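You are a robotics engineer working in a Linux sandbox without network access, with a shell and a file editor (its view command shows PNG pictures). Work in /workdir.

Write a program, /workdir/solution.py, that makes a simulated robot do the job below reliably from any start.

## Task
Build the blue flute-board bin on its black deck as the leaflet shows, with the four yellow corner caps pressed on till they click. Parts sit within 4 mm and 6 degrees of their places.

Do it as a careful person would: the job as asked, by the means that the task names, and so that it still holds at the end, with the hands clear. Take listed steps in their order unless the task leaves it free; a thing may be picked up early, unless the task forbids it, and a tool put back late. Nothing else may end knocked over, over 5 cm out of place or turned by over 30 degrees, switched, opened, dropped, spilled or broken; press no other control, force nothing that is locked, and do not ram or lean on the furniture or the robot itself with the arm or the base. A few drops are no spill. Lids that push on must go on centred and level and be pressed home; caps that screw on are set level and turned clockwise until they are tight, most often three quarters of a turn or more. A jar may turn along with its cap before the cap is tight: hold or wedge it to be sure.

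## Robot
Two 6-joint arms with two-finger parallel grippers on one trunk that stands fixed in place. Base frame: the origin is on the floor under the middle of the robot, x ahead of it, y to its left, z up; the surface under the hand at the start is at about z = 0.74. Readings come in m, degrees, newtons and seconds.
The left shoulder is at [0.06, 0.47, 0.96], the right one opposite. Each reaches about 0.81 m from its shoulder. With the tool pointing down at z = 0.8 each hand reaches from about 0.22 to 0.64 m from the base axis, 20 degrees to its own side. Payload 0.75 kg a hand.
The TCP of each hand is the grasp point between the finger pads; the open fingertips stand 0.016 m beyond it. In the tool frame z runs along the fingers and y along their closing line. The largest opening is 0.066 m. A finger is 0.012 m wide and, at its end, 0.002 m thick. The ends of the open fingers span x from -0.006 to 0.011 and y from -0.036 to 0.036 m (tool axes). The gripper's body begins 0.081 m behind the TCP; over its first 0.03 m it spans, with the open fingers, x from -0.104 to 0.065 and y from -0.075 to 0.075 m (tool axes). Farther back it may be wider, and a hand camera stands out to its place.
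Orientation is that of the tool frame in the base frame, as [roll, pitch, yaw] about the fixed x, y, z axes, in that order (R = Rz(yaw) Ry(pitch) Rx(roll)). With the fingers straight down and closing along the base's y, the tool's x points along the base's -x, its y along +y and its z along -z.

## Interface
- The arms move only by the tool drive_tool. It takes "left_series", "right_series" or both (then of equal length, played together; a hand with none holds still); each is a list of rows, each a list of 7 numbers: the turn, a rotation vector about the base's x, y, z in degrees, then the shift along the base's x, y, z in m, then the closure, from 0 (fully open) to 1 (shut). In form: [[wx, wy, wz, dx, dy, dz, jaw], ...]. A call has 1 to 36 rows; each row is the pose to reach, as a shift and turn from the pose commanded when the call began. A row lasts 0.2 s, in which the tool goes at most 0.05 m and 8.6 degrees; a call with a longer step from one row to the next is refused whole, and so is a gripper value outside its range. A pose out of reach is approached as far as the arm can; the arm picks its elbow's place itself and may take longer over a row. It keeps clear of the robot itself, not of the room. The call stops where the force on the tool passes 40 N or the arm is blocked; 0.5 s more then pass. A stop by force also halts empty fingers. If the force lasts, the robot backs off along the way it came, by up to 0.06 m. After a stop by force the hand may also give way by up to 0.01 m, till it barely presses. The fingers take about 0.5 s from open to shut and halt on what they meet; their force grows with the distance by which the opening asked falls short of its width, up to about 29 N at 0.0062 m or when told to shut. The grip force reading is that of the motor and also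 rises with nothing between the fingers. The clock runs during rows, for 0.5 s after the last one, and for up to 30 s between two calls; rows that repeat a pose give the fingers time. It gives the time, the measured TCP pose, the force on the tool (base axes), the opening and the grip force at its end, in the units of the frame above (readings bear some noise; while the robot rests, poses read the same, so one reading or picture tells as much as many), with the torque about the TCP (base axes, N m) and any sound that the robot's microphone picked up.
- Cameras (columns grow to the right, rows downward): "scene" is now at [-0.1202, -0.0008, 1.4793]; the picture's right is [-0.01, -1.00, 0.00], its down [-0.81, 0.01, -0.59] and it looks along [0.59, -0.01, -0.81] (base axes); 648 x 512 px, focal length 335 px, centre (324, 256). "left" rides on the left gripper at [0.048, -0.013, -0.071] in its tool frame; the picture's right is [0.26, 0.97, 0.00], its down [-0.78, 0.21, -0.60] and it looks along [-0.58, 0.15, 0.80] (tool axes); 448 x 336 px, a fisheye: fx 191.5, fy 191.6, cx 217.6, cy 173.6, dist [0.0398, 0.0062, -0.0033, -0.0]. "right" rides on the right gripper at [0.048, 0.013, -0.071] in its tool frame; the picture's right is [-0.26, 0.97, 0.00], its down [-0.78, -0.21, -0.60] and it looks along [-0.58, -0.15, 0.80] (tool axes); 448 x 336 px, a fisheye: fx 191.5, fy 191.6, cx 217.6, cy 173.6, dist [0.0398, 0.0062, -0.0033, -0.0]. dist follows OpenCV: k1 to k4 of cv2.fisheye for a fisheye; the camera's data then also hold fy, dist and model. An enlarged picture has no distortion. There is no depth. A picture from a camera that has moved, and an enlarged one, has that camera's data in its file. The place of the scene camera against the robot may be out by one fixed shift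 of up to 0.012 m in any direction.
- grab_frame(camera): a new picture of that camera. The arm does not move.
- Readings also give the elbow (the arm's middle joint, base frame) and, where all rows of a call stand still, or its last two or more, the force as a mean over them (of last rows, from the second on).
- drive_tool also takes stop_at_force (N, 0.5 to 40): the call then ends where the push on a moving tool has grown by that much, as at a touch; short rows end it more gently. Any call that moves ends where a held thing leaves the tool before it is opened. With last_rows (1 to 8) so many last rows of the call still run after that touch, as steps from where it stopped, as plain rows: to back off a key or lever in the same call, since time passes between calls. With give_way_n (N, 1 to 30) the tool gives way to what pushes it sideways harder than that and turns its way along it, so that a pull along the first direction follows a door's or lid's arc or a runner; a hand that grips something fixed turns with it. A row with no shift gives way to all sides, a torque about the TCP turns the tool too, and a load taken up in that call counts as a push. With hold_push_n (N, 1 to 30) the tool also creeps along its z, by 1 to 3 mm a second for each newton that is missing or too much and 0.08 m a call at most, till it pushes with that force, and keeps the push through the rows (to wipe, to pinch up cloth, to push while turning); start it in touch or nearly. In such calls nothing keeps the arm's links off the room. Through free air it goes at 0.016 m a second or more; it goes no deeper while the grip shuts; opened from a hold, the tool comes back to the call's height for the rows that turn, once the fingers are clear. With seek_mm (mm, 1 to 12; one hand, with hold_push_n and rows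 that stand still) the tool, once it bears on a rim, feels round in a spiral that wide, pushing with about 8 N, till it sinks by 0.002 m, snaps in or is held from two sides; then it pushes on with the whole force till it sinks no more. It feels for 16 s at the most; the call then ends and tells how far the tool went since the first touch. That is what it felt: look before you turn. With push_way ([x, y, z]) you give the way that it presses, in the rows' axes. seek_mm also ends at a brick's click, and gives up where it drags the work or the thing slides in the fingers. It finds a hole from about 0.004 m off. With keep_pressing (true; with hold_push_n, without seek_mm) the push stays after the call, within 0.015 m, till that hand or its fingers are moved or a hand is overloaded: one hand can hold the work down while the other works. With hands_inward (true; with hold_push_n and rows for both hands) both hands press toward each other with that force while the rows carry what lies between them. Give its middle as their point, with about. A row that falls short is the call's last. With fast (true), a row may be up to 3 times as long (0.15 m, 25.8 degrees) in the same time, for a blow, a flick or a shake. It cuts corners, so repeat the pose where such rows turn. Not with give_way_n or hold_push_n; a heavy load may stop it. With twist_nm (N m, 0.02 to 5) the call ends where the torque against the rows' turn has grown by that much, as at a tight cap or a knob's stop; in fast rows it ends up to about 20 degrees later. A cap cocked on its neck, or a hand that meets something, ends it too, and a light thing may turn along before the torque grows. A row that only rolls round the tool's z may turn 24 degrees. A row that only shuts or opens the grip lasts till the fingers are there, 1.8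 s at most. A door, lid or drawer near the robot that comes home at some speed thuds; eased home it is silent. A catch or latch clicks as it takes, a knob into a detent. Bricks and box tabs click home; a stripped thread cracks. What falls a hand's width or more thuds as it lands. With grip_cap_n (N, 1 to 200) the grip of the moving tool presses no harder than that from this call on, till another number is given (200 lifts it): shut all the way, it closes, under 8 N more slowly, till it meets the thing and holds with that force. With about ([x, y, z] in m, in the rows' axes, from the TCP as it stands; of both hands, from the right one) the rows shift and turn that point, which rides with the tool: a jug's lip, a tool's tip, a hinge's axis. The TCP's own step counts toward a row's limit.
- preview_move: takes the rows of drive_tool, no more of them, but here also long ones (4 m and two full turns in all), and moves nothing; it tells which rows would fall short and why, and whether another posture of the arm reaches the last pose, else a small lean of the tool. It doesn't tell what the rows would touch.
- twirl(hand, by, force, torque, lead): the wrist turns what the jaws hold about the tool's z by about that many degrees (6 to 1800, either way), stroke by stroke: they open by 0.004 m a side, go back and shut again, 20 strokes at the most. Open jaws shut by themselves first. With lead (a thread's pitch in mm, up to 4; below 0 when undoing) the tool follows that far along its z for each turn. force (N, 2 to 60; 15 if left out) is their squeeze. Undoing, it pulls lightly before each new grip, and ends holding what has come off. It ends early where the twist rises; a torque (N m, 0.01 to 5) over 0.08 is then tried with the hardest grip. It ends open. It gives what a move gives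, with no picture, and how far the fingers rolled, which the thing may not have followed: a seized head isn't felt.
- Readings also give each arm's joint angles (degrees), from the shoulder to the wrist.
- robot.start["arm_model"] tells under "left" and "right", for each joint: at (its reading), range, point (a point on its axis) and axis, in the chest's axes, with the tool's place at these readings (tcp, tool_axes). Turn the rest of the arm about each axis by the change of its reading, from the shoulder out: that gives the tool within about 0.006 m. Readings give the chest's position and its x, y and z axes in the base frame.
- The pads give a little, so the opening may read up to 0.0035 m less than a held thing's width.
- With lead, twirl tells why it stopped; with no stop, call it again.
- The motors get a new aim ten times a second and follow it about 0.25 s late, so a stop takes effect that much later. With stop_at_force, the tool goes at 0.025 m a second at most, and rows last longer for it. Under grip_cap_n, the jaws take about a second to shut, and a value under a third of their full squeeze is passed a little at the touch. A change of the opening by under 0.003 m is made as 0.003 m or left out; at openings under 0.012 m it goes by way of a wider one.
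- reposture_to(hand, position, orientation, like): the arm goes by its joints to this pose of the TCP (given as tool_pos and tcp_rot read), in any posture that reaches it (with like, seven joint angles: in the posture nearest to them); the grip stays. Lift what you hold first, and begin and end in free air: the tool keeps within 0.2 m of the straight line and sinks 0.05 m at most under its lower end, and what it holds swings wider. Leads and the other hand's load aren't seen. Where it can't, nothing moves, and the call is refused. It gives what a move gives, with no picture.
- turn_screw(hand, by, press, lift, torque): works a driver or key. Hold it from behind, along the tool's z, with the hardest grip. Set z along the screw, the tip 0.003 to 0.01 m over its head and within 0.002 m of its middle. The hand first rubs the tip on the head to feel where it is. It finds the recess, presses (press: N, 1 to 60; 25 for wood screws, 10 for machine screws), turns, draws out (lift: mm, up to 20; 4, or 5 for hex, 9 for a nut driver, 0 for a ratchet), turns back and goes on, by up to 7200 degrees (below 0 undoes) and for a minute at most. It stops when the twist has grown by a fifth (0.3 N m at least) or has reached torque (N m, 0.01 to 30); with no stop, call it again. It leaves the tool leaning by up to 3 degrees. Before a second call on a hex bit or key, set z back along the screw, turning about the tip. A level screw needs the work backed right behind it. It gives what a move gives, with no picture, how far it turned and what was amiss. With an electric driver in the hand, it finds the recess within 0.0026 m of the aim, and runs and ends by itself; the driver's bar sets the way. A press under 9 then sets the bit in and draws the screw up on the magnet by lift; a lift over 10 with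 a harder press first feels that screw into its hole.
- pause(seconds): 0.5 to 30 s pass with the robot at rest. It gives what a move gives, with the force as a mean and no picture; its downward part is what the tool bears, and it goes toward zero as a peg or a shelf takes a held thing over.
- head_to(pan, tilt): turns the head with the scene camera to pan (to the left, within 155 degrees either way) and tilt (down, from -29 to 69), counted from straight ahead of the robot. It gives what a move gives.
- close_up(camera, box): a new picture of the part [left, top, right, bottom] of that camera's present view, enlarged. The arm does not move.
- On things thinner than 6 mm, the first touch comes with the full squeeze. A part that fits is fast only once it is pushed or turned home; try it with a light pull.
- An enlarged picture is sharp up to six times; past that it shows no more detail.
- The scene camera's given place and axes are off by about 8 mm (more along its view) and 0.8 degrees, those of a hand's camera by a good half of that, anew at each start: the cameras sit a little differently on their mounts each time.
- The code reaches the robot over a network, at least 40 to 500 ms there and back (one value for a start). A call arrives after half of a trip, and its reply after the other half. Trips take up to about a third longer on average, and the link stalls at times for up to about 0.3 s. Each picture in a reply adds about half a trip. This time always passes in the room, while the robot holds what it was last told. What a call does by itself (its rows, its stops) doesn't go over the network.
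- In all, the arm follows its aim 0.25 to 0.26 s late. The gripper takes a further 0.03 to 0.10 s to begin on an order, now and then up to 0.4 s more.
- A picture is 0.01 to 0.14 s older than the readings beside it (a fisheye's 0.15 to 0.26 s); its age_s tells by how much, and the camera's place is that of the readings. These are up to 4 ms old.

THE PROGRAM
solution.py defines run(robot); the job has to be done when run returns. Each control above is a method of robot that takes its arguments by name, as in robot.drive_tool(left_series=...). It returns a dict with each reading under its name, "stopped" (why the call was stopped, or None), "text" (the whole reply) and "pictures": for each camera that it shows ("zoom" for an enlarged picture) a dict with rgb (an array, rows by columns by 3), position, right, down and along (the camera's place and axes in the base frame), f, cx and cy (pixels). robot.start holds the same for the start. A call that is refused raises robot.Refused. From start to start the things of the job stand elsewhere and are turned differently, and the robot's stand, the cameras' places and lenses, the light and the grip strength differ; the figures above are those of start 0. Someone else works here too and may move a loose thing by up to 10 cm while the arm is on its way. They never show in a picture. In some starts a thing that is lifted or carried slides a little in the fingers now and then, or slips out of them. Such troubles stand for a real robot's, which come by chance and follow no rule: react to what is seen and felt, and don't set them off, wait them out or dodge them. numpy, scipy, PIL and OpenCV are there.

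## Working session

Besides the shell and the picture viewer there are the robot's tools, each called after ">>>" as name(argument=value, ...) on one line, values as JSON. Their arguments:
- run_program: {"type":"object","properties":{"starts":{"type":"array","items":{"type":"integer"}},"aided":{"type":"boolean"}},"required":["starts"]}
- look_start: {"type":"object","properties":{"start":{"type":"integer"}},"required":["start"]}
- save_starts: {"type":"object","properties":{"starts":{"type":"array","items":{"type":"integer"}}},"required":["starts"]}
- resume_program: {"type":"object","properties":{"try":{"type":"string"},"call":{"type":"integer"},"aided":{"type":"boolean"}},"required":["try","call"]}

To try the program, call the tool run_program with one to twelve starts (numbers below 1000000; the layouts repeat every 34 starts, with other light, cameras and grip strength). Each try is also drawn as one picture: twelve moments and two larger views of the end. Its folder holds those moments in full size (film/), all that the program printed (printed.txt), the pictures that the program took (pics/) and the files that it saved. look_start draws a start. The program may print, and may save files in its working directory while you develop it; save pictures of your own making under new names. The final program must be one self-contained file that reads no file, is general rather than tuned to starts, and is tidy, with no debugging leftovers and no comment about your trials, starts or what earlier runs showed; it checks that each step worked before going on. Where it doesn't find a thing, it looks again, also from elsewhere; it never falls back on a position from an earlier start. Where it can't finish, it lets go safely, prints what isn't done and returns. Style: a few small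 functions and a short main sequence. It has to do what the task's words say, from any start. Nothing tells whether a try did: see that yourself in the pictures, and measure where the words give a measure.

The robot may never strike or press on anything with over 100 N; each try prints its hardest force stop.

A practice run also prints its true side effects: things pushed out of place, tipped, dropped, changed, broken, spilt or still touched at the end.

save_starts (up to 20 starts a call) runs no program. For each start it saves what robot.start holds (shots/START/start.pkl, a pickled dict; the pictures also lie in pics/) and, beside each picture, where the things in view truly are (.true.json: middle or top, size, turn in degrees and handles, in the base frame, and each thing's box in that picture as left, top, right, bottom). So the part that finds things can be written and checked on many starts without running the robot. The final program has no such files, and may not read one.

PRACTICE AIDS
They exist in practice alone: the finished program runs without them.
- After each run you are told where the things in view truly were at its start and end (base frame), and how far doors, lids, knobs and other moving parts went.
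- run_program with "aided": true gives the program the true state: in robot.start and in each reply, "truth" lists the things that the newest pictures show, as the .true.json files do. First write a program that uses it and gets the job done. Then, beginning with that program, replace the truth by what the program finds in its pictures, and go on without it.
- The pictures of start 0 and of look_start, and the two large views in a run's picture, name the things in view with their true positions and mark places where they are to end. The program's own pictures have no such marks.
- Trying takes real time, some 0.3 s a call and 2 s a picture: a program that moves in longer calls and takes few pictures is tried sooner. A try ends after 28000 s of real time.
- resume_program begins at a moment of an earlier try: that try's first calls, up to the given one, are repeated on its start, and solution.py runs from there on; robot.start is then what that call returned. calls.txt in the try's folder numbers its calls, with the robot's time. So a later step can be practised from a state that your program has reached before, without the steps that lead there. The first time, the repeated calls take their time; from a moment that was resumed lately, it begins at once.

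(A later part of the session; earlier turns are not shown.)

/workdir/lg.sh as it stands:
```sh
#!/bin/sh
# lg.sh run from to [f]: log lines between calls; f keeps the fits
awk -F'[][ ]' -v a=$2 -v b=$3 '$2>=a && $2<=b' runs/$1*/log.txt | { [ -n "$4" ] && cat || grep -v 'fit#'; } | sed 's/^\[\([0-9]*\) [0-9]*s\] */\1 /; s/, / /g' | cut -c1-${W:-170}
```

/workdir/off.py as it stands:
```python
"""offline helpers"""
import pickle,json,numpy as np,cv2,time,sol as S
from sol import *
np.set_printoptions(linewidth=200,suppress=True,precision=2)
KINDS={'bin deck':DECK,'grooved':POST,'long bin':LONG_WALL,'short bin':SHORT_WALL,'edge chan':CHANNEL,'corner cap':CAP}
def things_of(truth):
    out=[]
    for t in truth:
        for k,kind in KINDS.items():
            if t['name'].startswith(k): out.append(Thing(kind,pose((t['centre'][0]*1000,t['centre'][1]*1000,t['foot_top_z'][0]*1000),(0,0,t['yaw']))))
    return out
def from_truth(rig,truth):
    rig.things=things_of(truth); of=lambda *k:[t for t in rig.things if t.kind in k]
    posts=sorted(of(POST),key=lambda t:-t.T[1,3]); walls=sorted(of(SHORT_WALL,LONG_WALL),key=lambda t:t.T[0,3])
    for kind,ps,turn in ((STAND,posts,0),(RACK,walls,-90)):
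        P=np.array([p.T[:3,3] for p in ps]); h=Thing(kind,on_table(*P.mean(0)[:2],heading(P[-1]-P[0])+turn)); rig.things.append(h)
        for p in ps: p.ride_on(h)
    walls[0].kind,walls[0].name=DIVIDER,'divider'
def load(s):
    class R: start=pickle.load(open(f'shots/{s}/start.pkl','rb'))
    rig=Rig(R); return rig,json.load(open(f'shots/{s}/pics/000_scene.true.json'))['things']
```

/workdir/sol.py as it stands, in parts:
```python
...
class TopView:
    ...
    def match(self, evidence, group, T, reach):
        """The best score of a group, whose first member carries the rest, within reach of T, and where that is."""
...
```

```bash
cd /workdir && W=200 ./lg.sh 029_start6 660 870; ls runs/029_start6 runs/029_start6/film; cat dbg.py
```

```text
663 offset [1.3 -0.1 14.4 -0.1 -0.2 -0.0] grip [-0.1 -0.1 0.1] lean [0.0 0.0] Fz 4.7
666 press 10 sank 3.5 F [0.0 -3.1 12.0] opening 3.0
669 offset [-1.1 -0.0 0.5 0.1 0.0 -0.1] grip [-0.1 -0.4 -0.1] lean [-0.0 0.0] Fz 8.5
674 seated [-1.3 -0.0 0.4 -0.2 0.1 0.0]
676 SURVEY
679 TAKE right channel (245,-152,-84) lean 30 head 96 tilt -12 cost 6.5
703 says ['stopped in row 7 (right hand): the held thing left the tool; the commanded pose is now the measured one']
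706 TROUBLE the channel is not where it was
711 SURVEY
714 DIFFERS ['channel(255,-143,-82) e[30.0 127.0 2.0] a80 tilt90']
714 DRAG left short wall (313,51,-28) lean 10 head -28 tilt 0 cost 0.0 (359,140,-118) -> (354,158,-117) 2
735 press 5 sank 0.7 F [2.1 -1.5 6.5] opening 3.0
739 SURVEY
742 DIFFERS ['channel(255,-143,-82) e[30.0 127.0 2.0] a80 tilt90']
742 TAKE left channel (285,-26,-2) lean 10 head -2 tilt 0 cost 0.0
768 INSERT channel (0,-70,0) joints [-42 21 108 -12 49 81]
774 offset [-0.9 -0.4 53.7 1.3 -0.5 0.7] grip [-1.1 -0.5 -0.2] lean [-0.0 0.2] Fz -1.1
779 offset [1.9 -0.3 21.4 -0.1 -0.3 -0.4] grip [-1.1 -0.5 -0.2] lean [0.0 0.1] Fz 4.8
784 offset [-0.3 1.0 21.6 0.2 -0.0 0.2] grip [-1.1 -0.4 -0.1] lean [0.0 0.0] Fz 4.6
789 offset [-0.0 0.7 22.3 0.1 -0.2 -0.0] grip [-1.1 -0.4 -0.1] lean [0.0 0.0] Fz 3.9
793 offset [0.6 0.3 10.4 0.2 -0.1 0.3] grip [-1.2 -0.5 -0.0] lean [0.1 -0.0] Fz 3.8
796 press 10 sank 2.7 F [-0.3 1.1 8.4] opening 11.2
799 offset [-0.5 -0.8 1.4 0.2 0.1 -0.0] grip [-1.3 -0.5 0.2] lean [0.1 -0.3] Fz 7.5
804 seated [-0.6 -0.7 1.3 -0.1 0.2 0.0]
806 SURVEY
809 DIFFERS ['channel(255,-143,-82) e[-0.0 1.0 2.0] a-0 tilt90']
809 TAKE left channel (255,-153,-82) lean 20 head -82 tilt -12 cost 4.4
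816 TROUBLE the channel is not where it was
821 SURVEY
824 DIFFERS ['channel(255,-143,-82) e[39.0 342.0 103.0] a-37 tilt90']
828 TROUBLE no channel can be taken
830 SURVEY
833 DIFFERS ['channel(255,-143,-82) e[-0.0 1.0 2.0] a-0 tilt90']
833 TAKE left channel (255,-153,-82) lean 20 head -82 tilt -12 cost 4.4
840 TROUBLE the channel is not where it was
845 SURVEY
848 DIFFERS ['channel(255,-143,-82) e[39.0 342.0 103.0] a-37 tilt90']
852 TROUBLE no channel can be taken
854 SURVEY
857 DIFFERS ['channel(255,-143,-82) e[-0.0 0.0 2.0] a-0 tilt90']
857 TAKE left channel (255,-153,-82) lean 20 head -82 tilt -12 cost 4.5
864 TROUBLE the channel is not where it was
runs/029_start6:
calls.txt
film
film.png
log.txt
ov
pics
printed.txt
solution.py
state_132.pkl
state_166.pkl
state_227.pkl
state_288.pkl
state_341.pkl
state_397.pkl
state_455.pkl
state_510.pkl
state_600.pkl
state_676.pkl
state_711.pkl
state_72.pkl
state_739.pkl
state_8.pkl
state_806.pkl
state_821.pkl
state_830.pkl
state_845.pkl
state_854.pkl

runs/029_start6/film:
00_0s.png
01_49s.png
02_74s.png
03_108s.png
04_155s.png
05_198s.png
06_279s.png
07_350s.png
08_480s.png
09_660s.png
10_732s.png
11_857s.png
"""development helpers: logging, overlays, recording of fits, truth"""
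import os,sys,time,pickle,io,numpy as np,cv2
np.set_printoptions(linewidth=200,suppress=True,precision=2)
LOG=[None]; N=[0]; P=[0]; CALLS=[0]; T0=time.time()
def log(*a):
    if LOG[0] is None: LOG[0]=open('log.txt','a',buffering=1)
    print('[%d %ds]'%(CALLS[0],time.time()-T0),*a,file=LOG[0])
def overlay(S,pic,bodies,solids,scale=1.5):
    im=cv2.resize(pic.rgb,None,fx=scale,fy=scale,interpolation=cv2.INTER_CUBIC); im=(255*(im/255.)**0.75).astype(np.uint8)
    e=S.Edges(pic,bodies,solids,False)
    if len(e.owner):
        f,s=e.contrasts(0); ok=((abs(f)<.8)&(s>.15)).any(1)
        for p,o in zip(e.pixels,ok): cv2.circle(im,tuple(((p+.5)*scale*16-8).astype(int)),13,(0,255,0) if o else (255,0,0),-1,cv2.LINE_AA,4)
    return im
def row(ims):
    H=max(i.shape[0] for i in ims); return np.hstack([np.pad(i,((0,H-i.shape[0]),(0,0),(0,0))) for i in ims])
def shapes(S):
    out={}
    for k,v in vars(S).items():
        if isinstance(v,S.Shape): out[k]=v
        elif isinstance(v,S.Kind): out[k+'.shape']=v.shape
    out['F0'],out['F1']=S.FINGERS
    return out
def dump(S,name,pictures,bodies,free,solids,reach):
    names={id(v):k for k,v in shapes(S).items()}; order=[]
    def ix(b):
        if b is None: return None
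        if not any(b is o for o in order): ix(b.parent); order.append(b)
        return [b is o for o in order].index(True)
    rec=dict(pictures=[(ix(p.camera),p.info) for p in pictures],bodies=[ix(b) for b in bodies],free=[(ix(b),d) for b,d in free.items()],solids=[ix(b) for b in solids],reach=reach)
    rec['tree']=[(b.name,names.get(id(b.shape)),b.colour,b.local,ix(b.parent),{k:v for k,v in vars(b).items() if k in ('gains',)}) for b in order]
    pickle.dump(rec,open(name,'wb'))
def load(S,name):
    rec=pickle.load(open(name,'rb')); sh=shapes(S); B=[]; run=os.path.dirname(os.path.dirname(name))
    for n,s,c,l,p,x in rec['tree']: b=S.Body(n,sh.get(s),c,l,None if p is None else B[p]); vars(b).update(x); B.append(b)
    files=sorted((f for f in os.listdir(run+'/pics') if f.endswith('.png') and not f.startswith('000_')),key=lambda f:int(f.split('_')[0]))
    pics=[S.Picture(B[c],dict(d,rgb=cv2.imread(os.path.join(run,'pics',d['file'] if isinstance(d['file'],str) else files[d['file']]))[...,::-1].copy())) for c,d in rec['pictures']]
    return pics,[B[k] for k in rec['bodies']],{B[k]:d for k,d in rec['free']},[B[k] for k in rec['solids']],rec['reach']
def delta(S,A,B): D=S.inv(A)@B; return np.r_[D[:3,3],S.turn_between(np.eye(4),D)]
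def hook(S,robot):
    f0=S.fit; p0=S.Picture.__init__; os.makedirs('ov',exist_ok=True)
    for k,d in robot.start.get('pictures',{}).items(): d['file']='000_%s.png'%k
    def init(self,camera,data): p0(self,camera,data); self.info={k:v for k,v in data.items() if k!='rgb'}
    S.Picture.__init__=init
    def fit(pictures,bodies,free,solids,reach=0):
        name='%03d'%N[0]; N[0]+=1; dump(S,'ov/%s.pkl'%name,pictures,bodies,free,solids,reach)
        before={b:b.local for b in free}; t=time.time(); r=f0(pictures,bodies,free,solids,reach); t=time.time()-t
        short=lambda b:b.name.split()[-1]
        log('fit#%s %.1fs'%(name,t),' '.join('%s=%.2f'%(short(b)[:2],S.share(r,b)) for b in r),'|',' '.join('%s[%s]'%(short(b),' '.join('%.1f'%v for v in delta(S,before[b],b.local))) for b in free if abs(delta(S,before[b],b.local)).max()>0.7))
        return r
    S.fit=fit
    class R:
        start=robot.start; Refused=robot.Refused; truth=None
        def __getattr__(s,k):
            def call(**a):
                CALLS[0]+=1; o=getattr(robot,k)(**a)
                for c,d in (o.get('pictures') or {}).items(): d['file']=P[0]; P[0]+=1
                if o.get('truth'): R.truth=o['truth']
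                if k in ('drive_tool','reposture_to'):
                    known=('stops so far','t:','left_','right_','left joints','right joints','chest','head')
                    extra=[l[:150] for l in o['text'].split('\n') if not l.startswith(known)]
                    if extra: log('  says',extra)
                return o
            return call
    return R()
def named(S):
    out=shapes(S); out.update({k:v for k,v in vars(S).items() if isinstance(v,S.Kind)}); return out
def keep(S,rig):
    names={id(v):k for k,v in named(S).items()}; names[id(rig.robot)]='robot'
    class Pk(pickle.Pickler):
        def persistent_id(s,o): return names.get(id(o))
    for c in (rig.scene,rig.left.camera,rig.right.camera): c.first.masks={}
    Pk(open('state_%d.pkl'%CALLS[0],'wb')).dump(rig); log('SURVEY')
def resume(S,robot,run,call):
    import glob
    robot=hook(S,robot); CALLS[0]=call; names=named(S); names['robot']=robot
    class Un(pickle.Unpickler):
        def persistent_load(s,k): return names[k]
    rig=Un(open(glob.glob('/workdir/runs/%s*/state_%d.pkl'%(run,call))[0],'rb')).load()
    if not hasattr(rig,'platform'): rig.platform=S.Body('platform',S.PLATFORM,'black')
    return robot,rig
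```

```bash
cd /workdir && W=260 ./lg.sh 029_start6 676 711 f; sed -n '690,712p' runs/029_start6/calls.txt | cut -c1-260; cat ov.py; ls runs/029_start6/pics | wc -l
```

```text
676 SURVEY
679 fit#232 0.8s ra=0.96 di=0.81 wa=0.57 wa=0.86 wa=0.82 wa=0.65 de=0.78 st=0.94 po=0.88 po=0.82 po=0.73 po=0.89 ca=0.69 ca=0.76 ca=0.69 ch=0.95 ch=0.87 ca=0.39 | 
679 TAKE right channel (245,-152,-84) lean 30 head 96 tilt -12 cost 6.5
683 fit#233 0.2s ra=0.21 di=0.00 wa=0.17 wa=0.22 wa=0.00 wa=0.27 de=0.67 st=0.84 po=0.20 po=0.00 po=0.00 po=0.50 ca=0.00 ca=0.71 ca=0.59 ch=0.84 ch=0.81 ca=0.00 | hand[3.4 -2.1 -3.6 -0.1 0.1 -0.1]
683 fit#234 0.2s ra=0.21 di=0.00 wa=0.17 wa=0.22 wa=0.00 wa=0.27 de=0.67 st=0.84 po=0.20 po=0.00 po=0.09 po=0.53 ca=0.00 ca=0.71 ca=0.59 ch=0.84 ch=0.81 ca=0.00 | 
683 fit#235 0.2s ra=0.21 di=0.00 wa=0.17 wa=0.17 wa=0.00 wa=0.31 de=0.67 st=0.84 po=0.27 po=0.00 po=0.00 po=0.53 ca=0.00 ca=0.71 ca=0.59 ch=0.84 ch=0.81 ca=0.00 | hand[11.6 1.3 -4.7 0.4 0.6 -0.8]
683 fit#236 0.2s ra=0.21 di=0.00 wa=0.17 wa=0.22 wa=0.00 wa=0.27 de=0.67 st=0.84 po=0.20 po=0.00 po=0.09 po=0.53 ca=0.00 ca=0.71 ca=0.60 ch=0.84 ch=0.81 ca=0.00 | 
686 fit#237 0.5s ch=0.96 wa=0.17 st=0.88 po=0.00 po=0.45 ca=0.83 ca=0.80 ch=0.86 ca=0.00 | hand[0.4 0.2 1.7 0.1 0.2 0.1] stand[0.8 -0.3 -0.0 -0.0 0.0 -0.0]
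692 fit#238 0.5s ch=0.91 wa=0.65 st=0.86 po=0.00 po=0.59 ca=0.84 ca=0.78 ch=0.84 ca=0.00 | hand[0.8 0.8 -0.1 0.1 0.1 -0.4] stand[1.6 -2.1 -0.0 -0.0 0.0 -0.3]
697 fit#239 0.3s ch=0.86 wa=0.49 st=0.62 po=0.00 po=0.79 ca=0.80 ca=0.77 ch=0.70 ca=0.00 | stand[-1.0 -0.4 0.0 0.0 -0.0 0.2]
703 says ['stopped in row 7 (right hand): the held thing left the tool; the commanded pose is now the measured one']
706 fit#240 0.1s ch=0.26 | hand[-0.8 3.9 4.6 -0.0 -0.2 0.4] grip[3.1 0.4 6.5 -0.5 1.6 -0.5]
706 fit#241 0.1s ch=0.25 | hand[-2.2 3.5 5.3 0.2 -0.3 0.7] grip[5.0 0.0 6.6 -0.2 2.7 -0.2]
706 fit#242 0.1s ch=0.40 | hand[5.8 3.6 13.2 5.8 -0.0 -2.4] grip[4.5 -0.1 7.5 0.2 3.5 -0.1]
706 TROUBLE the channel is not where it was
711 SURVEY
690 656.4 s grab_frame
691 656.5 s close_up
692 656.6 s close_up
693 658.3 s drive_tool
694 659.3 s drive_tool
695 659.3 s grab_frame
696 659.4 s close_up
697 659.5 s close_up
698 660.8 s drive_tool
699 661.8 s drive_tool
700 662.8 s drive_tool
701 663.7 s drive_tool
702 664.9 s drive_tool
703 667.2 s drive_tool
704 667.2 s grab_frame
705 667.3 s close_up
706 667.4 s close_up
707 668.8 s drive_tool
708 669.7 s drive_tool
709 671.1 s drive_tool
710 671.9 s reposture_to
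711 676.1 s drive_tool
712 676.2 s close_up
"""ov.py run fit-numbers...: refit and draw"""
import sys,glob,numpy as np,cv2,time,sol as S,dbg
run=glob.glob('runs/'+sys.argv[1]+'*')[0]; rows=[]; scale=1.2
for n in sys.argv[2:]:
    if n.startswith('x'): scale=float(n[1:]); continue
    pics,bodies,free,solids,reach=dbg.load(S,'%s/ov/%03d.pkl'%(run,int(n.rstrip('p')))); before={b:b.local for b in free}
    if not n.endswith('p'):
        t=time.time(); r=S.fit(pics,bodies,free,solids,reach); print(n,'%.2fs'%(time.time()-t),[(b.name,round(float(S.share(r,b)),2)) for b in r],[(b.name,dbg.delta(S,before[b],b.local).round(1).tolist()) for b in free])
    rows.append(dbg.row([dbg.overlay(S,p,bodies,solids,scale) for p in pics]))
W=max(r.shape[1] for r in rows); cv2.imwrite('v/m.png',np.vstack([np.pad(r,((0,0),(0,W-r.shape[1]),(0,0))) for r in rows])[...,::-1])
976
```

View /workdir/runs/029_start6/film.png

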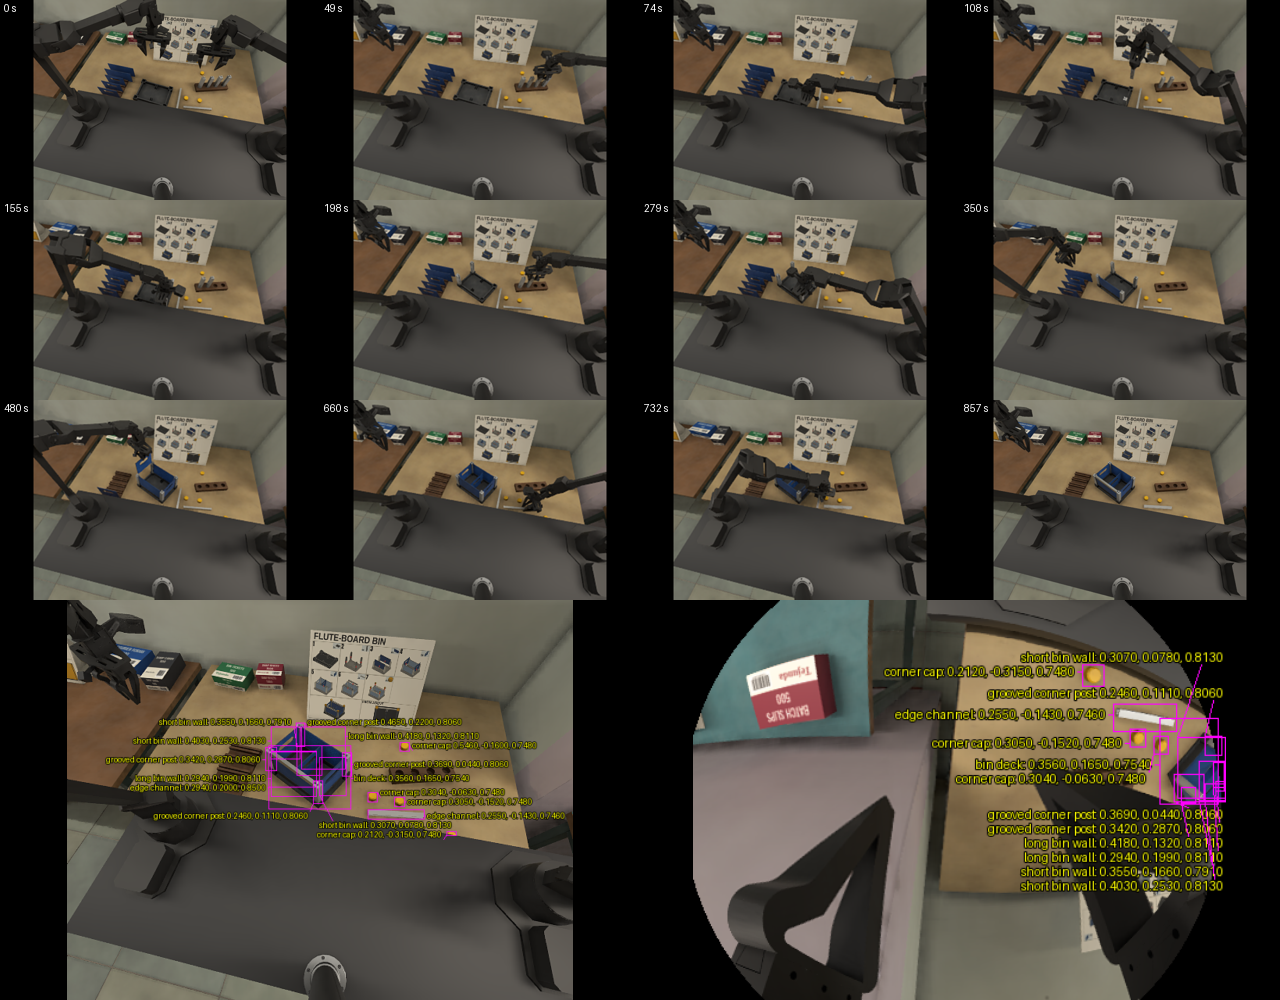

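```bash
cd /workdir && python3 ov.py 029_start6 239 240p x1.0 | cut -c1-400; cat runs/029_start6/printed.txt | head -20
```

```text
239 0.26s [('channel', 0.86), ('short wall', 0.49), ('stand', 0.62), ('post', 0.0), ('post', 0.79), ('cap', 0.8), ('cap', 0.77), ('channel', 0.7), ('cap', 0.0)] [('right hand', [0.0, -0.0, -0.2, -0.2, 0.0, 0.1]), ('grip', [0.0, 0.0, 0.0, 0.0, 0.0, 0.0]), ('channel', [-0.1, 0.0, -0.0, 0.0, 0.0, 0.0]), ('stand', [-1.0, -0.4, 0.0, 0.0, -0.0, 0.2]), ('cap', [-0.0, -0.0, 0.1, 0.0, 0.0, 0.2]), ('cap', [
Trouble: the divider stands off its seat
Trouble: the channel is not where it was
Trouble: the channel is not where it was
Trouble: no channel can be taken
Trouble: the channel is not where it was
Trouble: no channel can be taken
Trouble: the channel is not where it was
Not finished. Still to be set: 1 channel, 4 cap
```

View /workdir/v/m.png

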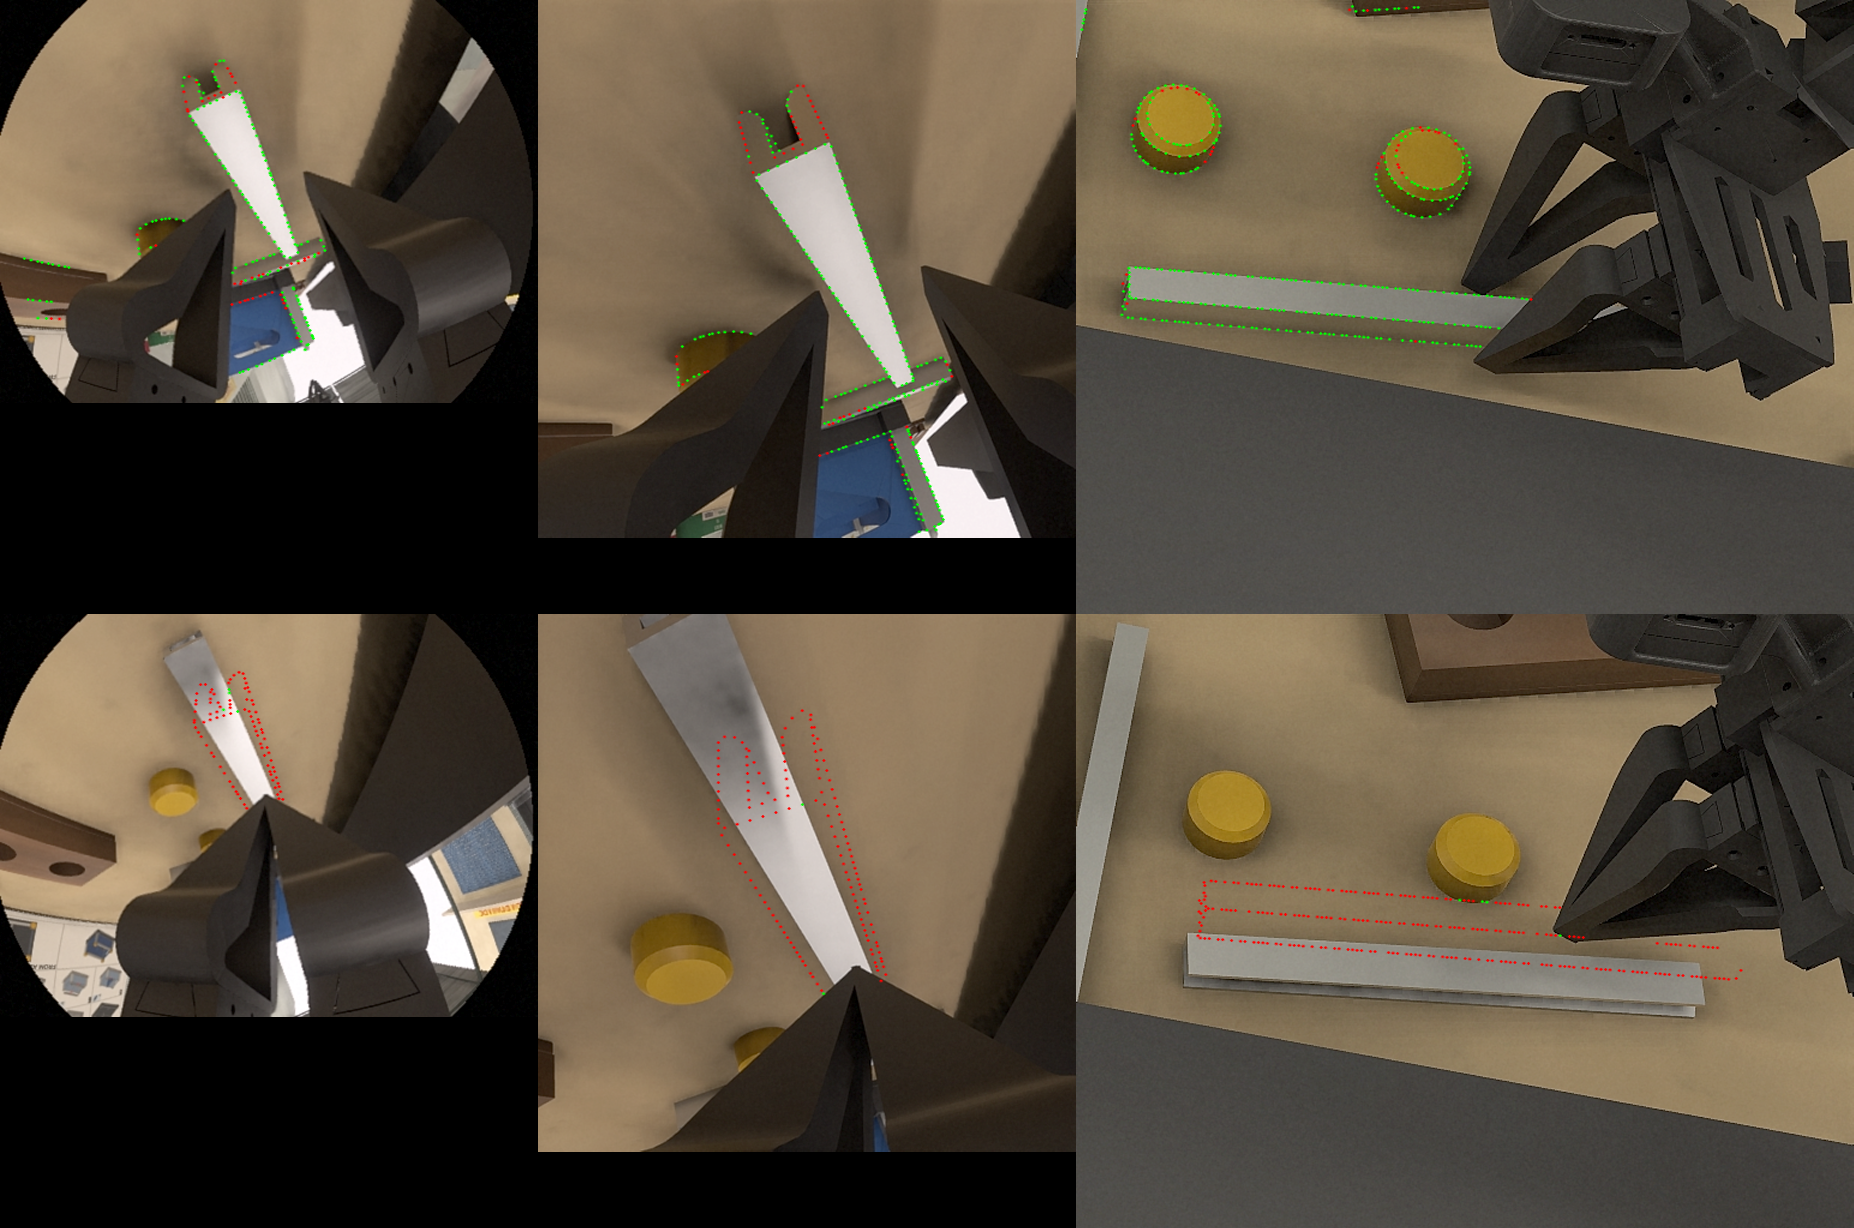

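```bash
cd /workdir && W=190 ./lg.sh 029_start17 500 560; W=150 ./lg.sh 029_start17 30 125; cat st.py
```

```text
501 SURVEY
505 DRAG left post (541,279,179) lean 10 head -1 tilt 0 cost 0.0 (440,211,-1) -> (390,194,-54) 7
529 press 5 sank 0.3 F [-8.4 5.4 6.0] opening 19.0
533 SURVEY
537 TAKE right post (467,-133,-11) lean 30 head -11 tilt 0 cost 1.4
558 INSERT post (100,-70,90) joints [62 60 48 -15 46 35]
41 INSERT post (100,70,180) joints [-14 45 73 -20 59 83]
47 offset [0.1 2.7 148.6 0.4 1.2 1.2] grip [-0.7 -0.4 -1.1] lean [0.0 0.0] Fz 1.1
52 offset [-3.1 -2.3 28.3 -0.1 0.1 1.0] grip [-0.5 -0.9 -1.5] lean [0.0 0.0] Fz 4.4
57 offset [-1.9 1.5 29.4 0.2 0.2 -0.2] grip [-0.3 -1.2 -1.6] lean [0.0 -0.0] Fz 4.7
62 offset [-2.3 0.3 27.6 0.3 0.4 0.1] grip [-0.3 -1.3 -1.6] lean [0.0 0.0] Fz 5.1
67 offset [-1.0 0.6 28.7 0.3 0.1 -0.1] grip [-0.4 -1.2 -1.6] lean [0.0 0.0] Fz 5.4
71 offset [-3.0 1.5 22.7 -0.2 0.5 0.5] grip [-0.5 -1.2 -0.8] lean [0.0 0.0] Fz 15.7
76 offset [-2.0 -0.1 27.1 -0.0 0.2 0.1] grip [-0.6 -1.1 -0.7] lean [0.0 0.0] Fz 3.7
81 offset [-1.6 -0.3 27.7 0.0 0.2 -0.0] grip [-0.6 -1.2 -0.7] lean [0.0 0.0] Fz 3.8
86 offset [-2.2 0.4 29.0 0.2 0.6 0.2] grip [-0.5 -1.3 -0.7] lean [0.0 0.0] Fz 4.7
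91 offset [-3.1 1.2 28.7 0.5 0.3 0.0] grip [-0.4 -1.4 -0.8] lean [0.0 0.0] Fz 4.3
96 offset [-1.8 -0.4 27.9 -0.1 0.2 0.2] grip [-0.5 -1.2 -0.7] lean [-0.0 0.0] Fz 4.8
100 offset [-3.8 0.6 22.6 0.1 0.4 0.9] grip [-0.6 -1.3 -0.3] lean [0.0 0.0] Fz 16.7
105 offset [-1.5 1.8 28.3 0.4 0.1 -0.0] grip [-0.4 -1.5 -0.4] lean [-0.0 0.0] Fz 4.5
109 offset [-3.8 1.5 22.6 0.1 0.7 0.3] grip [-0.7 -1.3 0.0] lean [0.0 0.0] Fz 12.6
109 TROUBLE the post does not enter its seat
112 SURVEY
116 DIFFERS ['post(248,567,-111) e[6.0 11.0 4.0] a2 tilt20']
116 INSERT post (100,70,180) joints [-14 45 73 -22 59 87]
122 offset [1.7 2.4 143.7 0.2 0.6 -1.3] grip [-1.3 -0.4 0.4] lean [0.0 0.0] Fz -5.4
"""st.py runs...: looks per insertion against posture"""
import sys,glob,re,numpy as np
R=[]
for run in sys.argv[1:]:
  for f in sorted(glob.glob(f'runs/{run}*/log.txt')):
    cur=None
    for l in open(f):
        m=re.match(r'\[(\d+) \d+s\] INSERT (.*?) \(.*joints \[(.*)\]',l)
        if m: cur=[f[5:-8],int(m[1]),m[2],[int(v) for v in m[3].split(',')],0,'']; R.append(cur); on=True
        elif cur and on and ' offset ' in l: cur[4]+=1
        elif cur and on and 'TROUBLE' in l: cur[5]='X'; on=False
        elif cur and ' press ' in l: on=False
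J=np.array([r[3] for r in R]); N=np.array([(r[4]-1)/(1+(r[2]=='divider')) for r in R])
for name,k,edges in (('bend',2,[0,25,32,40,55,75,100,140]),('pitch',4,[0,25,32,40,55,75,120]),('rise',1,[-30,20,40,55,65,90])):
    print(name,' | '.join('%d-%d: n%d %.1f'%(a,b,((J[:,k]>=a)&(J[:,k]<b)).sum(),N[(J[:,k]>=a)&(J[:,k]<b)].mean()) for a,b in zip(edges,edges[1:]) if ((J[:,k]>=a)&(J[:,k]<b)).any()))
for k in sorted({r[2] for r in R}): print(k,'%.1f'%np.mean([n for r,n in zip(R,N) if r[2]==k]),end='; ')
print()
for r,n in zip(R,N):
    if n>=9 or r[5]: print(*r)
```

```bash
cd /workdir && grep -h "says" runs/029*/log.txt | cut -c1-260; W=150 ./lg.sh 029_start17 116 335 | grep -v DIFFERS | cut -c1-60 | head -70
```

```text
[990 1064s]   says ['heard: snap']
[1054 1136s]   says ['heard: snap']
[1149 1248s]   says ['heard: snap']
[1253 1376s]   says ['heard: snap']
[1443 1571s]   says ['heard: snap']
[1511 1644s]   says ['heard: snap']
[1578 1724s]   says ['heard: snap']
[1666 1860s]   says ['heard: snap']
[863 903s]   says ['heard: snap']
[916 963s]   says ['heard: snap']
[972 1025s]   says ['heard: snap']
[1068 1137s]   says ['heard: snap']
[905 1038s]   says ['heard: snap']
[964 1111s]   says ['heard: snap']
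[1031 1191s]   says ['heard: snap']
[1108 1289s]   says ['heard: snap']
[525 578s]   says ["left hand out of reach, approached as far as the arm can: row 3 (row 3: the arm would meet the robot's body; short by 0.004 m and 0.0 degrees)"]
[526 578s]   says ["left hand out of reach, approached as far as the arm can: row 1 (row 1: the arm would meet the robot's body; short by 0.009 m and 1.0 degrees)"]
[527 579s]   says ["left hand out of reach, approached as far as the arm can: row 1 (row 1: the arm would meet the robot's body; short by 0.009 m and 2.0 degrees)"]
[528 579s]   says ["left hand out of reach, approached as far as the arm can: row 1 (row 1: the arm would meet the robot's body; short by 0.008 m and 2.0 degrees)"]
[532 581s]   says ["left hand out of reach, approached as far as the arm can: row 1 (row 1: the arm would meet the robot's body; short by 0.009 m and 1.0 degrees)"]
[533 581s]   says ["left hand out of reach, approached as far as the arm can: row 1 (row 1: the arm would meet the robot's body; short by 0.008 m and 1.0 degrees)"]
[534 582s]   says ["left hand out of reach, approached as far as the arm can: row 1 (row 1: the arm would meet the robot's body; short by 0.008 m and 1.0 degrees)"]
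[535 582s]   says ["left hand out of reach, approached as far as the arm can: row 1 (row 1: the arm would meet the robot's body; short by 0.008 m and 1.0 degrees)"]
[703 752s]   says ['stopped in row 7 (right hand): the held thing left the tool; the commanded pose is now the measured one']
[106 158s]   says ['stopped in row 30 (right hand): the force on the tool passed its limit at 40 N (the readings are from after the stop); the commanded pose is now the m']
[107 160s]   says ['stopped (right hand): the force on the tool passed its limit at 40 N (the readings are from after the stop); the commanded pose is now the measured on']
[108 162s]   says ['stopped in row 1 (right hand): the force on the tool passed its limit at 40 N (the readings are from after the stop); the commanded pose is now the me']
[109 163s]   says ['stopped (right hand): the force on the tool passed its limit at 40 N (the readings are from after the stop); the commanded pose is now the measured on']
[114 171s]   says ['stopped in row 2 (right hand): the force on the tool passed its limit at 40 N (the readings are from after the stop); the commanded pose is now the me']
116 INSERT post (100,70,180) joints [-14 45 73 -22 59 87]
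122 offset [1.7 2.4 143.7 0.2 0.6 -1.3] grip [-1.3 -0.4 0.4]
127 offset [-1.8 -1.6 27.6 -0.5 0.0 0.9] grip [-0.9 -0.9 0.2
132 offset [-1.5 0.6 28.2 -0.0 0.3 -0.2] grip [-1.0 -0.9 0.2
137 offset [-1.8 0.3 29.4 0.0 0.1 -0.0] grip [-0.9 -1.0 0.1]
142 offset [-1.8 -0.1 27.8 -0.1 -0.0 0.0] grip [-0.8 -1.1 0.
147 offset [-2.3 1.1 28.5 0.1 0.5 0.0] grip [-0.8 -1.1 0.1] 
152 offset [-0.9 -0.2 28.0 0.0 -0.2 -0.0] grip [-0.8 -1.1 0.
156 offset [-4.2 1.3 22.6 -0.2 0.4 0.7] grip [-0.9 -1.3 0.8]
161 offset [-1.6 -0.7 26.5 -0.1 -0.0 0.0] grip [-0.9 -1.2 0.
165 offset [-4.5 0.9 22.6 -0.1 0.6 0.8] grip [-1.0 -1.3 1.3]
170 offset [-2.4 1.0 30.2 0.1 0.4 -0.0] grip [-1.0 -1.1 1.4]
175 offset [-2.0 0.3 28.5 -0.1 0.3 -0.3] grip [-1.1 -1.1 1.4
180 offset [-2.1 1.0 28.2 0.1 0.6 0.1] grip [-1.1 -1.0 1.4] 
184 offset [-2.6 1.1 22.6 0.3 0.7 0.1] grip [-0.9 -1.4 1.4] 
184 TROUBLE the post does not enter its seat
187 SURVEY
191 INSERT post (100,70,180) joints [-13 45 74 -24 59 88]
196 offset [2.6 2.0 144.7 0.5 0.4 -1.1] grip [-1.5 -0.5 1.8]
201 offset [-1.5 -2.4 25.4 -0.3 -0.1 1.0] grip [-1.1 -1.2 1.
206 offset [-0.7 1.2 28.3 -0.2 0.1 -0.2] grip [-1.1 -1.1 1.5
211 offset [-2.2 -0.3 29.8 0.2 0.3 -0.1] grip [-1.0 -1.3 1.4
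216 offset [-2.3 3.0 28.6 0.4 0.5 -0.0] grip [-0.9 -1.4 1.4]
221 offset [-1.8 0.5 29.0 -0.1 0.4 -0.1] grip [-1.1 -1.0 1.5
226 offset [-1.3 -0.5 28.0 -0.0 0.0 0.1] grip [-1.1 -1.1 1.5
230 offset [-3.7 0.8 22.7 -0.2 0.3 0.6] grip [-1.1 -1.3 2.1]
235 offset [-1.5 -0.6 29.6 -0.1 0.2 -0.0] grip [-1.2 -1.2 2.
239 offset [-3.5 0.6 22.6 0.3 0.5 0.4] grip [-1.1 -1.4 2.2] 
244 offset [-1.2 0.5 27.8 -0.1 0.2 -0.2] grip [-1.3 -1.1 2.3
248 offset [-4.0 1.5 22.6 0.2 0.4 0.5] grip [-1.3 -1.3 2.7] 
253 offset [-2.0 1.4 29.0 0.3 0.4 -0.3] grip [-1.2 -1.4 2.7]
258 offset [-2.2 1.6 29.5 0.2 0.4 0.1] grip [-1.2 -1.4 2.8] 
258 TROUBLE the post does not enter its seat
261 SURVEY
265 INSERT post (100,70,180) joints [-13 45 74 -25 59 90]
270 offset [3.2 1.3 145.4 0.1 0.2 -0.9] grip [-1.7 -1.4 3.1]
275 offset [0.6 -1.7 24.0 -0.4 -0.1 0.7] grip [-1.4 -1.2 2.8
280 offset [-1.6 -0.5 29.4 0.1 0.3 0.1] grip [-1.4 -1.0 2.9]
285 offset [1.5 0.3 26.5 -0.2 -0.4 0.1] grip [-1.4 -1.0 2.9]
290 offset [-3.5 0.5 28.4 0.3 0.4 0.2] grip [-1.3 -1.3 2.8] 
295 offset [-1.1 1.6 27.4 -0.0 0.1 -0.1] grip [-1.4 -1.1 2.9
300 offset [-3.2 0.1 28.9 -0.0 0.4 -0.2] grip [-1.5 -0.9 3.0
305 offset [-2.4 0.5 27.7 0.0 0.1 0.3] grip [-1.4 -1.0 2.9] 
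310 offset [-1.6 1.0 29.2 0.2 0.5 -0.2] grip [-1.3 -1.2 2.8]
314 offset [-3.6 1.7 22.4 0.1 0.7 0.1] grip [-1.5 -1.0 3.2] 
319 offset [-2.4 0.2 28.9 -0.0 0.4 0.2] grip [-1.6 -0.8 3.3]
324 offset [-0.7 -0.3 26.6 -0.1 -0.0 -0.0] grip [-1.6 -0.9 3
328 offset [-3.9 1.6 22.5 -0.0 0.6 0.4] grip [-1.6 -0.9 3.7]
328 TROUBLE the post does not enter its seat
331 SURVEY
335 INSERT post (100,70,180) joints [-12 45 74 -27 59 91]
```

```bash
cd /workdir && W=200 ./lg.sh 029_start6 455 640 | grep -v "says"; cat t12.py; cat t3.py
```

```text
455 SURVEY
458 TAKE left short wall (267,419,-93) lean 10 head -93 tilt 0 cost 0.6
482 INSERT short wall (-100,0,90) joints [-34 29 97 0 45 -10]
488 offset [2.7 -3.7 124.3 -0.2 0.4 -0.3] grip [0.1 -0.2 0.0] lean [0.3 0.1] Fz -2.0
493 offset [0.2 0.6 95.2 -0.3 0.0 0.1] grip [0.1 0.1 0.1] lean [0.3 0.1] Fz 4.1
497 offset [0.5 0.0 81.8 -0.1 -0.0 0.1] grip [0.1 0.1 0.1] lean [0.3 0.1] Fz 4.4
500 press 10 sank 3.8 F [0.3 -0.6 10.5] opening 3.0
503 offset [-0.4 -0.1 -0.1 -0.2 -0.0 -0.4] grip [0.1 0.1 -0.1] lean [0.3 0.0] Fz 9.9
508 seated [0.1 -0.1 -0.1 -0.0 -0.0 -0.3]
510 SURVEY
513 TAKE left divider (215,422,-93) lean 10 head -93 tilt 0 cost 0.6
540 INSERT divider (0,0,90) joints [-48 35 91 5 46 -27]
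547 offset [4.2 -4.1 147.5 0.5 0.7 -0.7] grip [0.4 1.2 0.1] lean [0.0 0.0] Fz -3.4
552 offset [0.6 -0.8 114.6 -0.2 -0.0 -0.1] grip [0.4 1.6 0.1] lean [-0.0 0.0] Fz 4.2
557 offset [1.5 -0.2 115.7 -0.0 -0.3 0.1] grip [0.4 1.6 0.1] lean [0.0 0.0] Fz 5.2
562 offset [1.2 -0.7 114.8 -0.5 -0.0 0.1] grip [0.4 1.5 0.1] lean [0.0 -0.0] Fz 4.0
567 offset [0.8 -0.2 115.3 0.1 -0.1 -0.1] grip [0.4 1.6 0.1] lean [-0.0 -0.0] Fz 4.9
571 offset [0.6 -0.9 102.4 -0.1 -0.1 -0.0] grip [0.5 1.9 0.2] lean [-0.0 -0.0] Fz 4.3
576 offset [-0.5 -0.4 26.7 0.4 0.1 -0.6] grip [0.3 1.1 0.1] lean [-0.0 0.0] Fz 4.5
581 offset [0.3 -0.1 27.3 -0.0 -0.1 -0.0] grip [0.3 1.1 0.1] lean [0.0 0.0] Fz 4.3
585 offset [0.8 -0.0 14.0 -0.2 -0.2 -0.1] grip [0.4 1.3 0.1] lean [-0.0 0.0] Fz 4.4
588 press 10 sank 2.4 F [0.9 -0.8 10.5] opening 3.0
591 offset [-1.1 0.0 0.3 -0.4 0.1 -0.1] grip [0.4 1.4 0.1] lean [0.0 -0.0] Fz 5.2
596 seated [-1.1 0.1 0.5 2.6 -0.0 0.0]
596 TROUBLE the divider stands off its seat
600 SURVEY
603 TAKE left divider (359,139,-28) lean 10 head -28 tilt 0 cost 0.0
624 INSERT divider (0,0,90) joints [-48 35 94 6 44 -28]
630 offset [2.5 0.7 144.1 0.3 -0.4 0.4] grip [-0.1 -0.4 0.1] lean [0.0 0.0] Fz 0.4
635 offset [0.7 -0.3 114.6 0.1 -0.3 0.0] grip [-0.1 0.1 0.1] lean [0.0 0.0] Fz 4.5
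639 offset [0.3 -0.3 101.4 0.0 0.1 0.0] grip [-0.0 0.3 0.1] lean [0.0 0.0] Fz 5.1
from t5 import *
import off
for s in range(20):
    rig,tr=off.load(s); off.from_truth(rig,tr); rig.room=relief([rig.platform]); out=[]
    for kind in (POST,LONG_WALL,SHORT_WALL,DIVIDER,CHANNEL,CAP):
        parts=rig.all(kind); worst=[]
        while parts:
            ws=[min(picks(rig,p),key=lambda w:w.cost,default=Way(None,p,np.eye(4),None,99)) for p in parts]; w=min(ws,key=lambda w:w.cost); worst.append(w); parts.remove(w.part); rig.things.remove(w.part)
        w=max(worst,key=lambda w:w.cost,default=None)
        if w and w.cost>2: out.append('%s%s c%.1f l%.0f t%d'%(kind.name[:5],TR.flat(w.part.T),w.cost,arccos(-w.grasp[2,2]),w.tilt))
    print(s,' | '.join(out))
"""kinematic dry run of the planner from the recorded surveys"""
from t5 import *
def cached(s):
    f=f'v/rig{s}.pkl'; names=dbg.named(S); ids={id(v):k for k,v in names.items()}
    class Pk(pickle.Pickler):
        def persistent_id(s,o): return ids.get(id(o))
    class Un(pickle.Unpickler):
        def persistent_load(s,k): return names[k]
    if not os.path.exists(f):
        rig,_=replay(s); del rig.picture; rig.robot=None; rig.shown=None; Pk(open(f,'wb')).dump(rig)
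    rig=Un(open(f,'rb')).load()
    for arm in rig.arms: arm.error=np.eye(4) if os.environ.get('NOERR') else arm.error
    return rig
def dry(s,verbose=False):
    rig=cached(s); out=[]; lean=lambda w:round(float(arccos(-w.grasp[2,2])))
    def take(w): out.append('%s%s%d%s'%(w.arm.side[0].upper(),w.part.name[:2],lean(w),'t%d'%w.tilt if w.tilt else ''))
    def insert(arm,part,seat): part.parent,part.local,part.seat=rig.deck,seat,seat
    def lay(arm,part,spot): part.local=spot; out[-1]+='>aside'
    def drag(w,path): rig.deck.local=path[-1]; out.append('[%s%s]'%(w.arm.side[0].upper(),w.part.name[:2]))
    S.take,S.insert,S.lay_down,S.drag=take,insert,lay,drag; S.look_around=lambda r:None; t=time.time()
    try:
        for _ in range(45):
            kind,seats=open_seats(rig)
            if not seats: break
            advance(rig,kind,seats)
        else: out.append('LOOP')
    except Trouble as e: out.append('TROUBLE '+str(e)+str([p.T[:2,3].round().tolist() for p in rig.all(kind) if p.parent is not rig.deck]))
    print(s,'%.0fs'%(time.time()-t),'n=%d'%len(out),' '.join(out),flush=True); return rig
if __name__=='__main__':
    for s in map(int,sys.argv[1:]): dry(s)
```

```bash
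cd /workdir && cat > sl.py <<'E'
"""sl.py runs...: slides in the grip, from the logs"""
import sys,glob,re,numpy as np
for run in sys.argv[1:]:
  for f in sorted(glob.glob(f'runs/{run}*/log.txt')):
    last=np.zeros(3); out=[]; n=0
    for l in open(f):
        m=re.match(r'\[(\d+) \d+s\] TAKE \w+ (.*?) \(',l)
        if m: last=np.zeros(3); name=m[2]; n+=1
        m=re.match(r'\[(\d+) .* offset .* grip \[(.*?)\]',l)
        if m:
            g=np.array(m[2].split(','),float)
            if abs(g-last).max()>1.8: out.append('%s %s %s'%(m[1],name,(g-last).round(1).tolist()))
            last=g
        if 'left the tool' in l: out.append('DROP '+l.split()[0]+name)
    print(f[5:-8],n,out)
E
python3 sl.py 019 02; grep -B3 -A3 "stands off" runs/029_start0/log.txt | grep -v fit# | cut -c1-150
```

```text
[863 933s]   offset [-1.6, -0.1, 1.3, -0.1, 0.4, -0.3] grip [0.1, -0.0, 0.1] lean [-0.9, -0.2] Fz 0.8
[868 938s]   seated [-2.1, 0.9, 3.3, 0.1, 0.3, -0.3]
[868 938s] TROUBLE the channel stands off its seat
[872 941s] SURVEY
[875 944s] TAKE left channel (336,59,54) lean 10 head -126 tilt 0 cost 0.0Traceback (most recent call last):
  File "/workdir/sl.py", line 12, in <module>
    if abs(g-last).max()>1.8: out.append('%s %s %s'%(m[1],name,(g-last).round(1).tolist()))
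           ~^~~~~
ValueError: operands could not be broadcast together with shapes (6,) (3,) 
```

```bash
cd /workdir && sed -i "s/g=np.array(m\[2\].split(','),float)/g=np.array(m[2].split(','),float); g=g[::2] if len(g)==6 else g/" sl.py && python3 sl.py 019 02; W=140 ./lg.sh 029_start0 830 925
```

```text
019_start1 2 ['46 post [0.9, -2.2, -1.5]', '134 post [3.5, -5.5, -2.2]', '153 post [-0.9, 0.7, 2.5]', '255 post [0.6, -1.3, -2.6]', '301 post [-0.8, 0.7, 1.9]']
019_start2 11 ['133 post [1.4, -2.0, -0.9]', '255 post [-0.5, 0.0, 1.9]', '740 channel [0.6, -0.2, -4.5]', '759 channel [0.4, -0.1, -3.8]']
020_start2 0 []
021_start2 1 ['860 channel [1.5, -2.4, 1.0]', '879 channel [0.0, -0.2, 2.6]', '893 channel [-1.4, 0.3, 4.4]', '907 channel [-1.1, 0.4, 4.4]', '921 channel [-0.9, 0.4, 3.3]', '952 channel [-0.8, 0.5, 3.8]', '976 channel [-1.0, 2.1, 1.9]', '981 channel [0.3, -0.9, 2.6]', '995 channel [-1.0, 0.9, 1.9]']
022_start2 1 ['861 channel [1.5, -2.0, 1.5]', '875 channel [0.1, -0.7, 2.1]', '894 channel [-1.4, 0.4, 5.6]', '913 channel [-1.1, 0.5, 4.1]', '918 channel [-0.5, 0.3, 2.0]', '922 channel [-0.9, 0.5, 4.2]', '1030 channel [0.0, 0.8, 3.2]', '1035 channel [3.0, -5.6, 1.9]']
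023_start2 2 ['861 channel [-0.8, -1.3, 2.9]', '1002 cap [0.2, -0.5, -1.9]', '1012 cap [-1.9, -3.9, -0.9]']
024_start2 4 ['861 cap [-0.8, -1.3, 2.9]', '1153 cap [0.3, -0.7, -2.6]']
028_start0 12 ['150 post [-1.1, -2.2, 0.1]', '169 post [-0.3, -0.2, 1.9]', '225 post [-3.5, 3.1, -0.3]', '305 post [2.7, -0.8, -2.1]', '310 post [-0.6, 2.8, 0.6]', '314 post [1.4, -2.1, -0.2]', '320 post [-0.5, -2.1, -0.5]', '400 post [1.2, -2.0, -0.6]', '534 long wall [0.6, -3.1, -0.0]', '648 short wall [-5.6, 3.1, -0.2]', '668 short wall [-1.9, 1.4, 5.5]', '673 short wall [4.7, -4.3, 4.8]', '698 short wall [2.8, 3.1, 0.2]']
028_start1 15 ['48 post [1.3, -1.9, -1.5]', '134 post [2.9, -4.5, -1.7]', '159 post [-2.8, 4.5, 1.4]', '232 post [-0.6, -2.1, -1.1]']
028_start3 3 []
028_start5 15 ['41 post [6.4, -5.9, -1.4]', '849 channel [-0.6, -2.0, 0.6]', '1173 cap [0.4, -2.1, 0.1]']
029_start0 16 ['147 post [0.9, 2.7, -0.4]', '314 post [2.0, 0.6, -3.0]', '664 divider [0.4, 2.4, 0.1]', '904 channel [-2.5, 2.0, -0.1]']
029_start17 16 ['640 post [-2.0, -1.4, -1.3]', '815 long wall [0.5, -0.2, -2.1]', '820 long wall [2.1, -0.2, -0.4]', '1243 channel [2.2, -0.1, -0.7]', '1556 cap [-2.4, -5.2, -0.1]']
029_start2 15 ['207 post [-0.4, -4.5, -0.2]', '212 post [0.4, 3.8, -0.5]', '780 channel [2.0, -0.7, 0.4]']
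029_start3 15 ['842 channel [0.0, -3.7, -0.5]', '852 channel [-0.2, 3.6, -0.2]']
029_start6 15 ['428 short wall [0.8, 4.6, 0.2]', 'DROP [703channel']
029_start9 7 []
832 INSERT channel (0,-70,180) joints [63 57 45 -5 69 10]
839 offset [-4.3 0.5 53.0 -0.7 -0.4 1.4] grip [0.6 -0.4 0.5] lean [-0.1 0.2] Fz -3.5
844 offset [1.7 0.1 20.8 0.2 -0.1 -0.3] grip [0.5 -0.4 0.6] lean [-0.0 0.2] Fz 4.7
849 offset [0.3 0.9 21.0 0.1 0.2 -0.0] grip [0.5 -0.4 0.6] lean [-0.0 0.2] Fz 4.7
854 offset [0.3 0.4 20.0 -0.0 -0.1 0.1] grip [0.5 -0.4 0.6] lean [-0.0 0.2] Fz 3.9
858 offset [-0.1 0.3 7.1 0.2 0.1 -0.3] grip [0.1 -0.0 0.6] lean [-0.0 -0.1] Fz 0.8
860 press 10 sank 5.6 F [2.6 6.1 11.8] opening 11.2
863 offset [-1.6 -0.1 1.3 -0.1 0.4 -0.3] grip [0.1 -0.0 0.1] lean [-0.9 -0.2] Fz 0.8
868 seated [-2.1 0.9 3.3 0.1 0.3 -0.3]
868 TROUBLE the channel stands off its seat
872 SURVEY
875 TAKE left channel (336,59,54) lean 10 head -126 tilt 0 cost 0.0
898 INSERT channel (0,-70,180) joints [-52 43 72 -11 61 74]
904 offset [-1.6 -0.2 50.1 -0.0 -0.2 0.1] grip [-2.5 2.0 -0.1] lean [-0.2 -0.1] Fz -8.1
909 offset [1.0 -0.3 20.4 -0.2 -0.0 -0.0] grip [-2.4 2.0 -0.0] lean [-0.1 -0.1] Fz 4.2
914 offset [-0.6 -0.2 20.4 0.0 -0.2 0.3] grip [-1.1 1.6 -0.3] lean [-0.2 -0.1] Fz 4.5
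918 offset [-0.7 -0.2 10.2 0.3 -0.2 0.0] grip [-2.3 2.1 0.3] lean [0.2 -0.1] Fz 4.3
921 press 10 sank 2.6 F [-0.3 0.6 11.2] opening 11.2
924 offset [0.9 0.9 1.1 0.4 -0.0 0.0] grip [-1.2 2.2 0.4] lean [0.2 0.0] Fz 3.9
```

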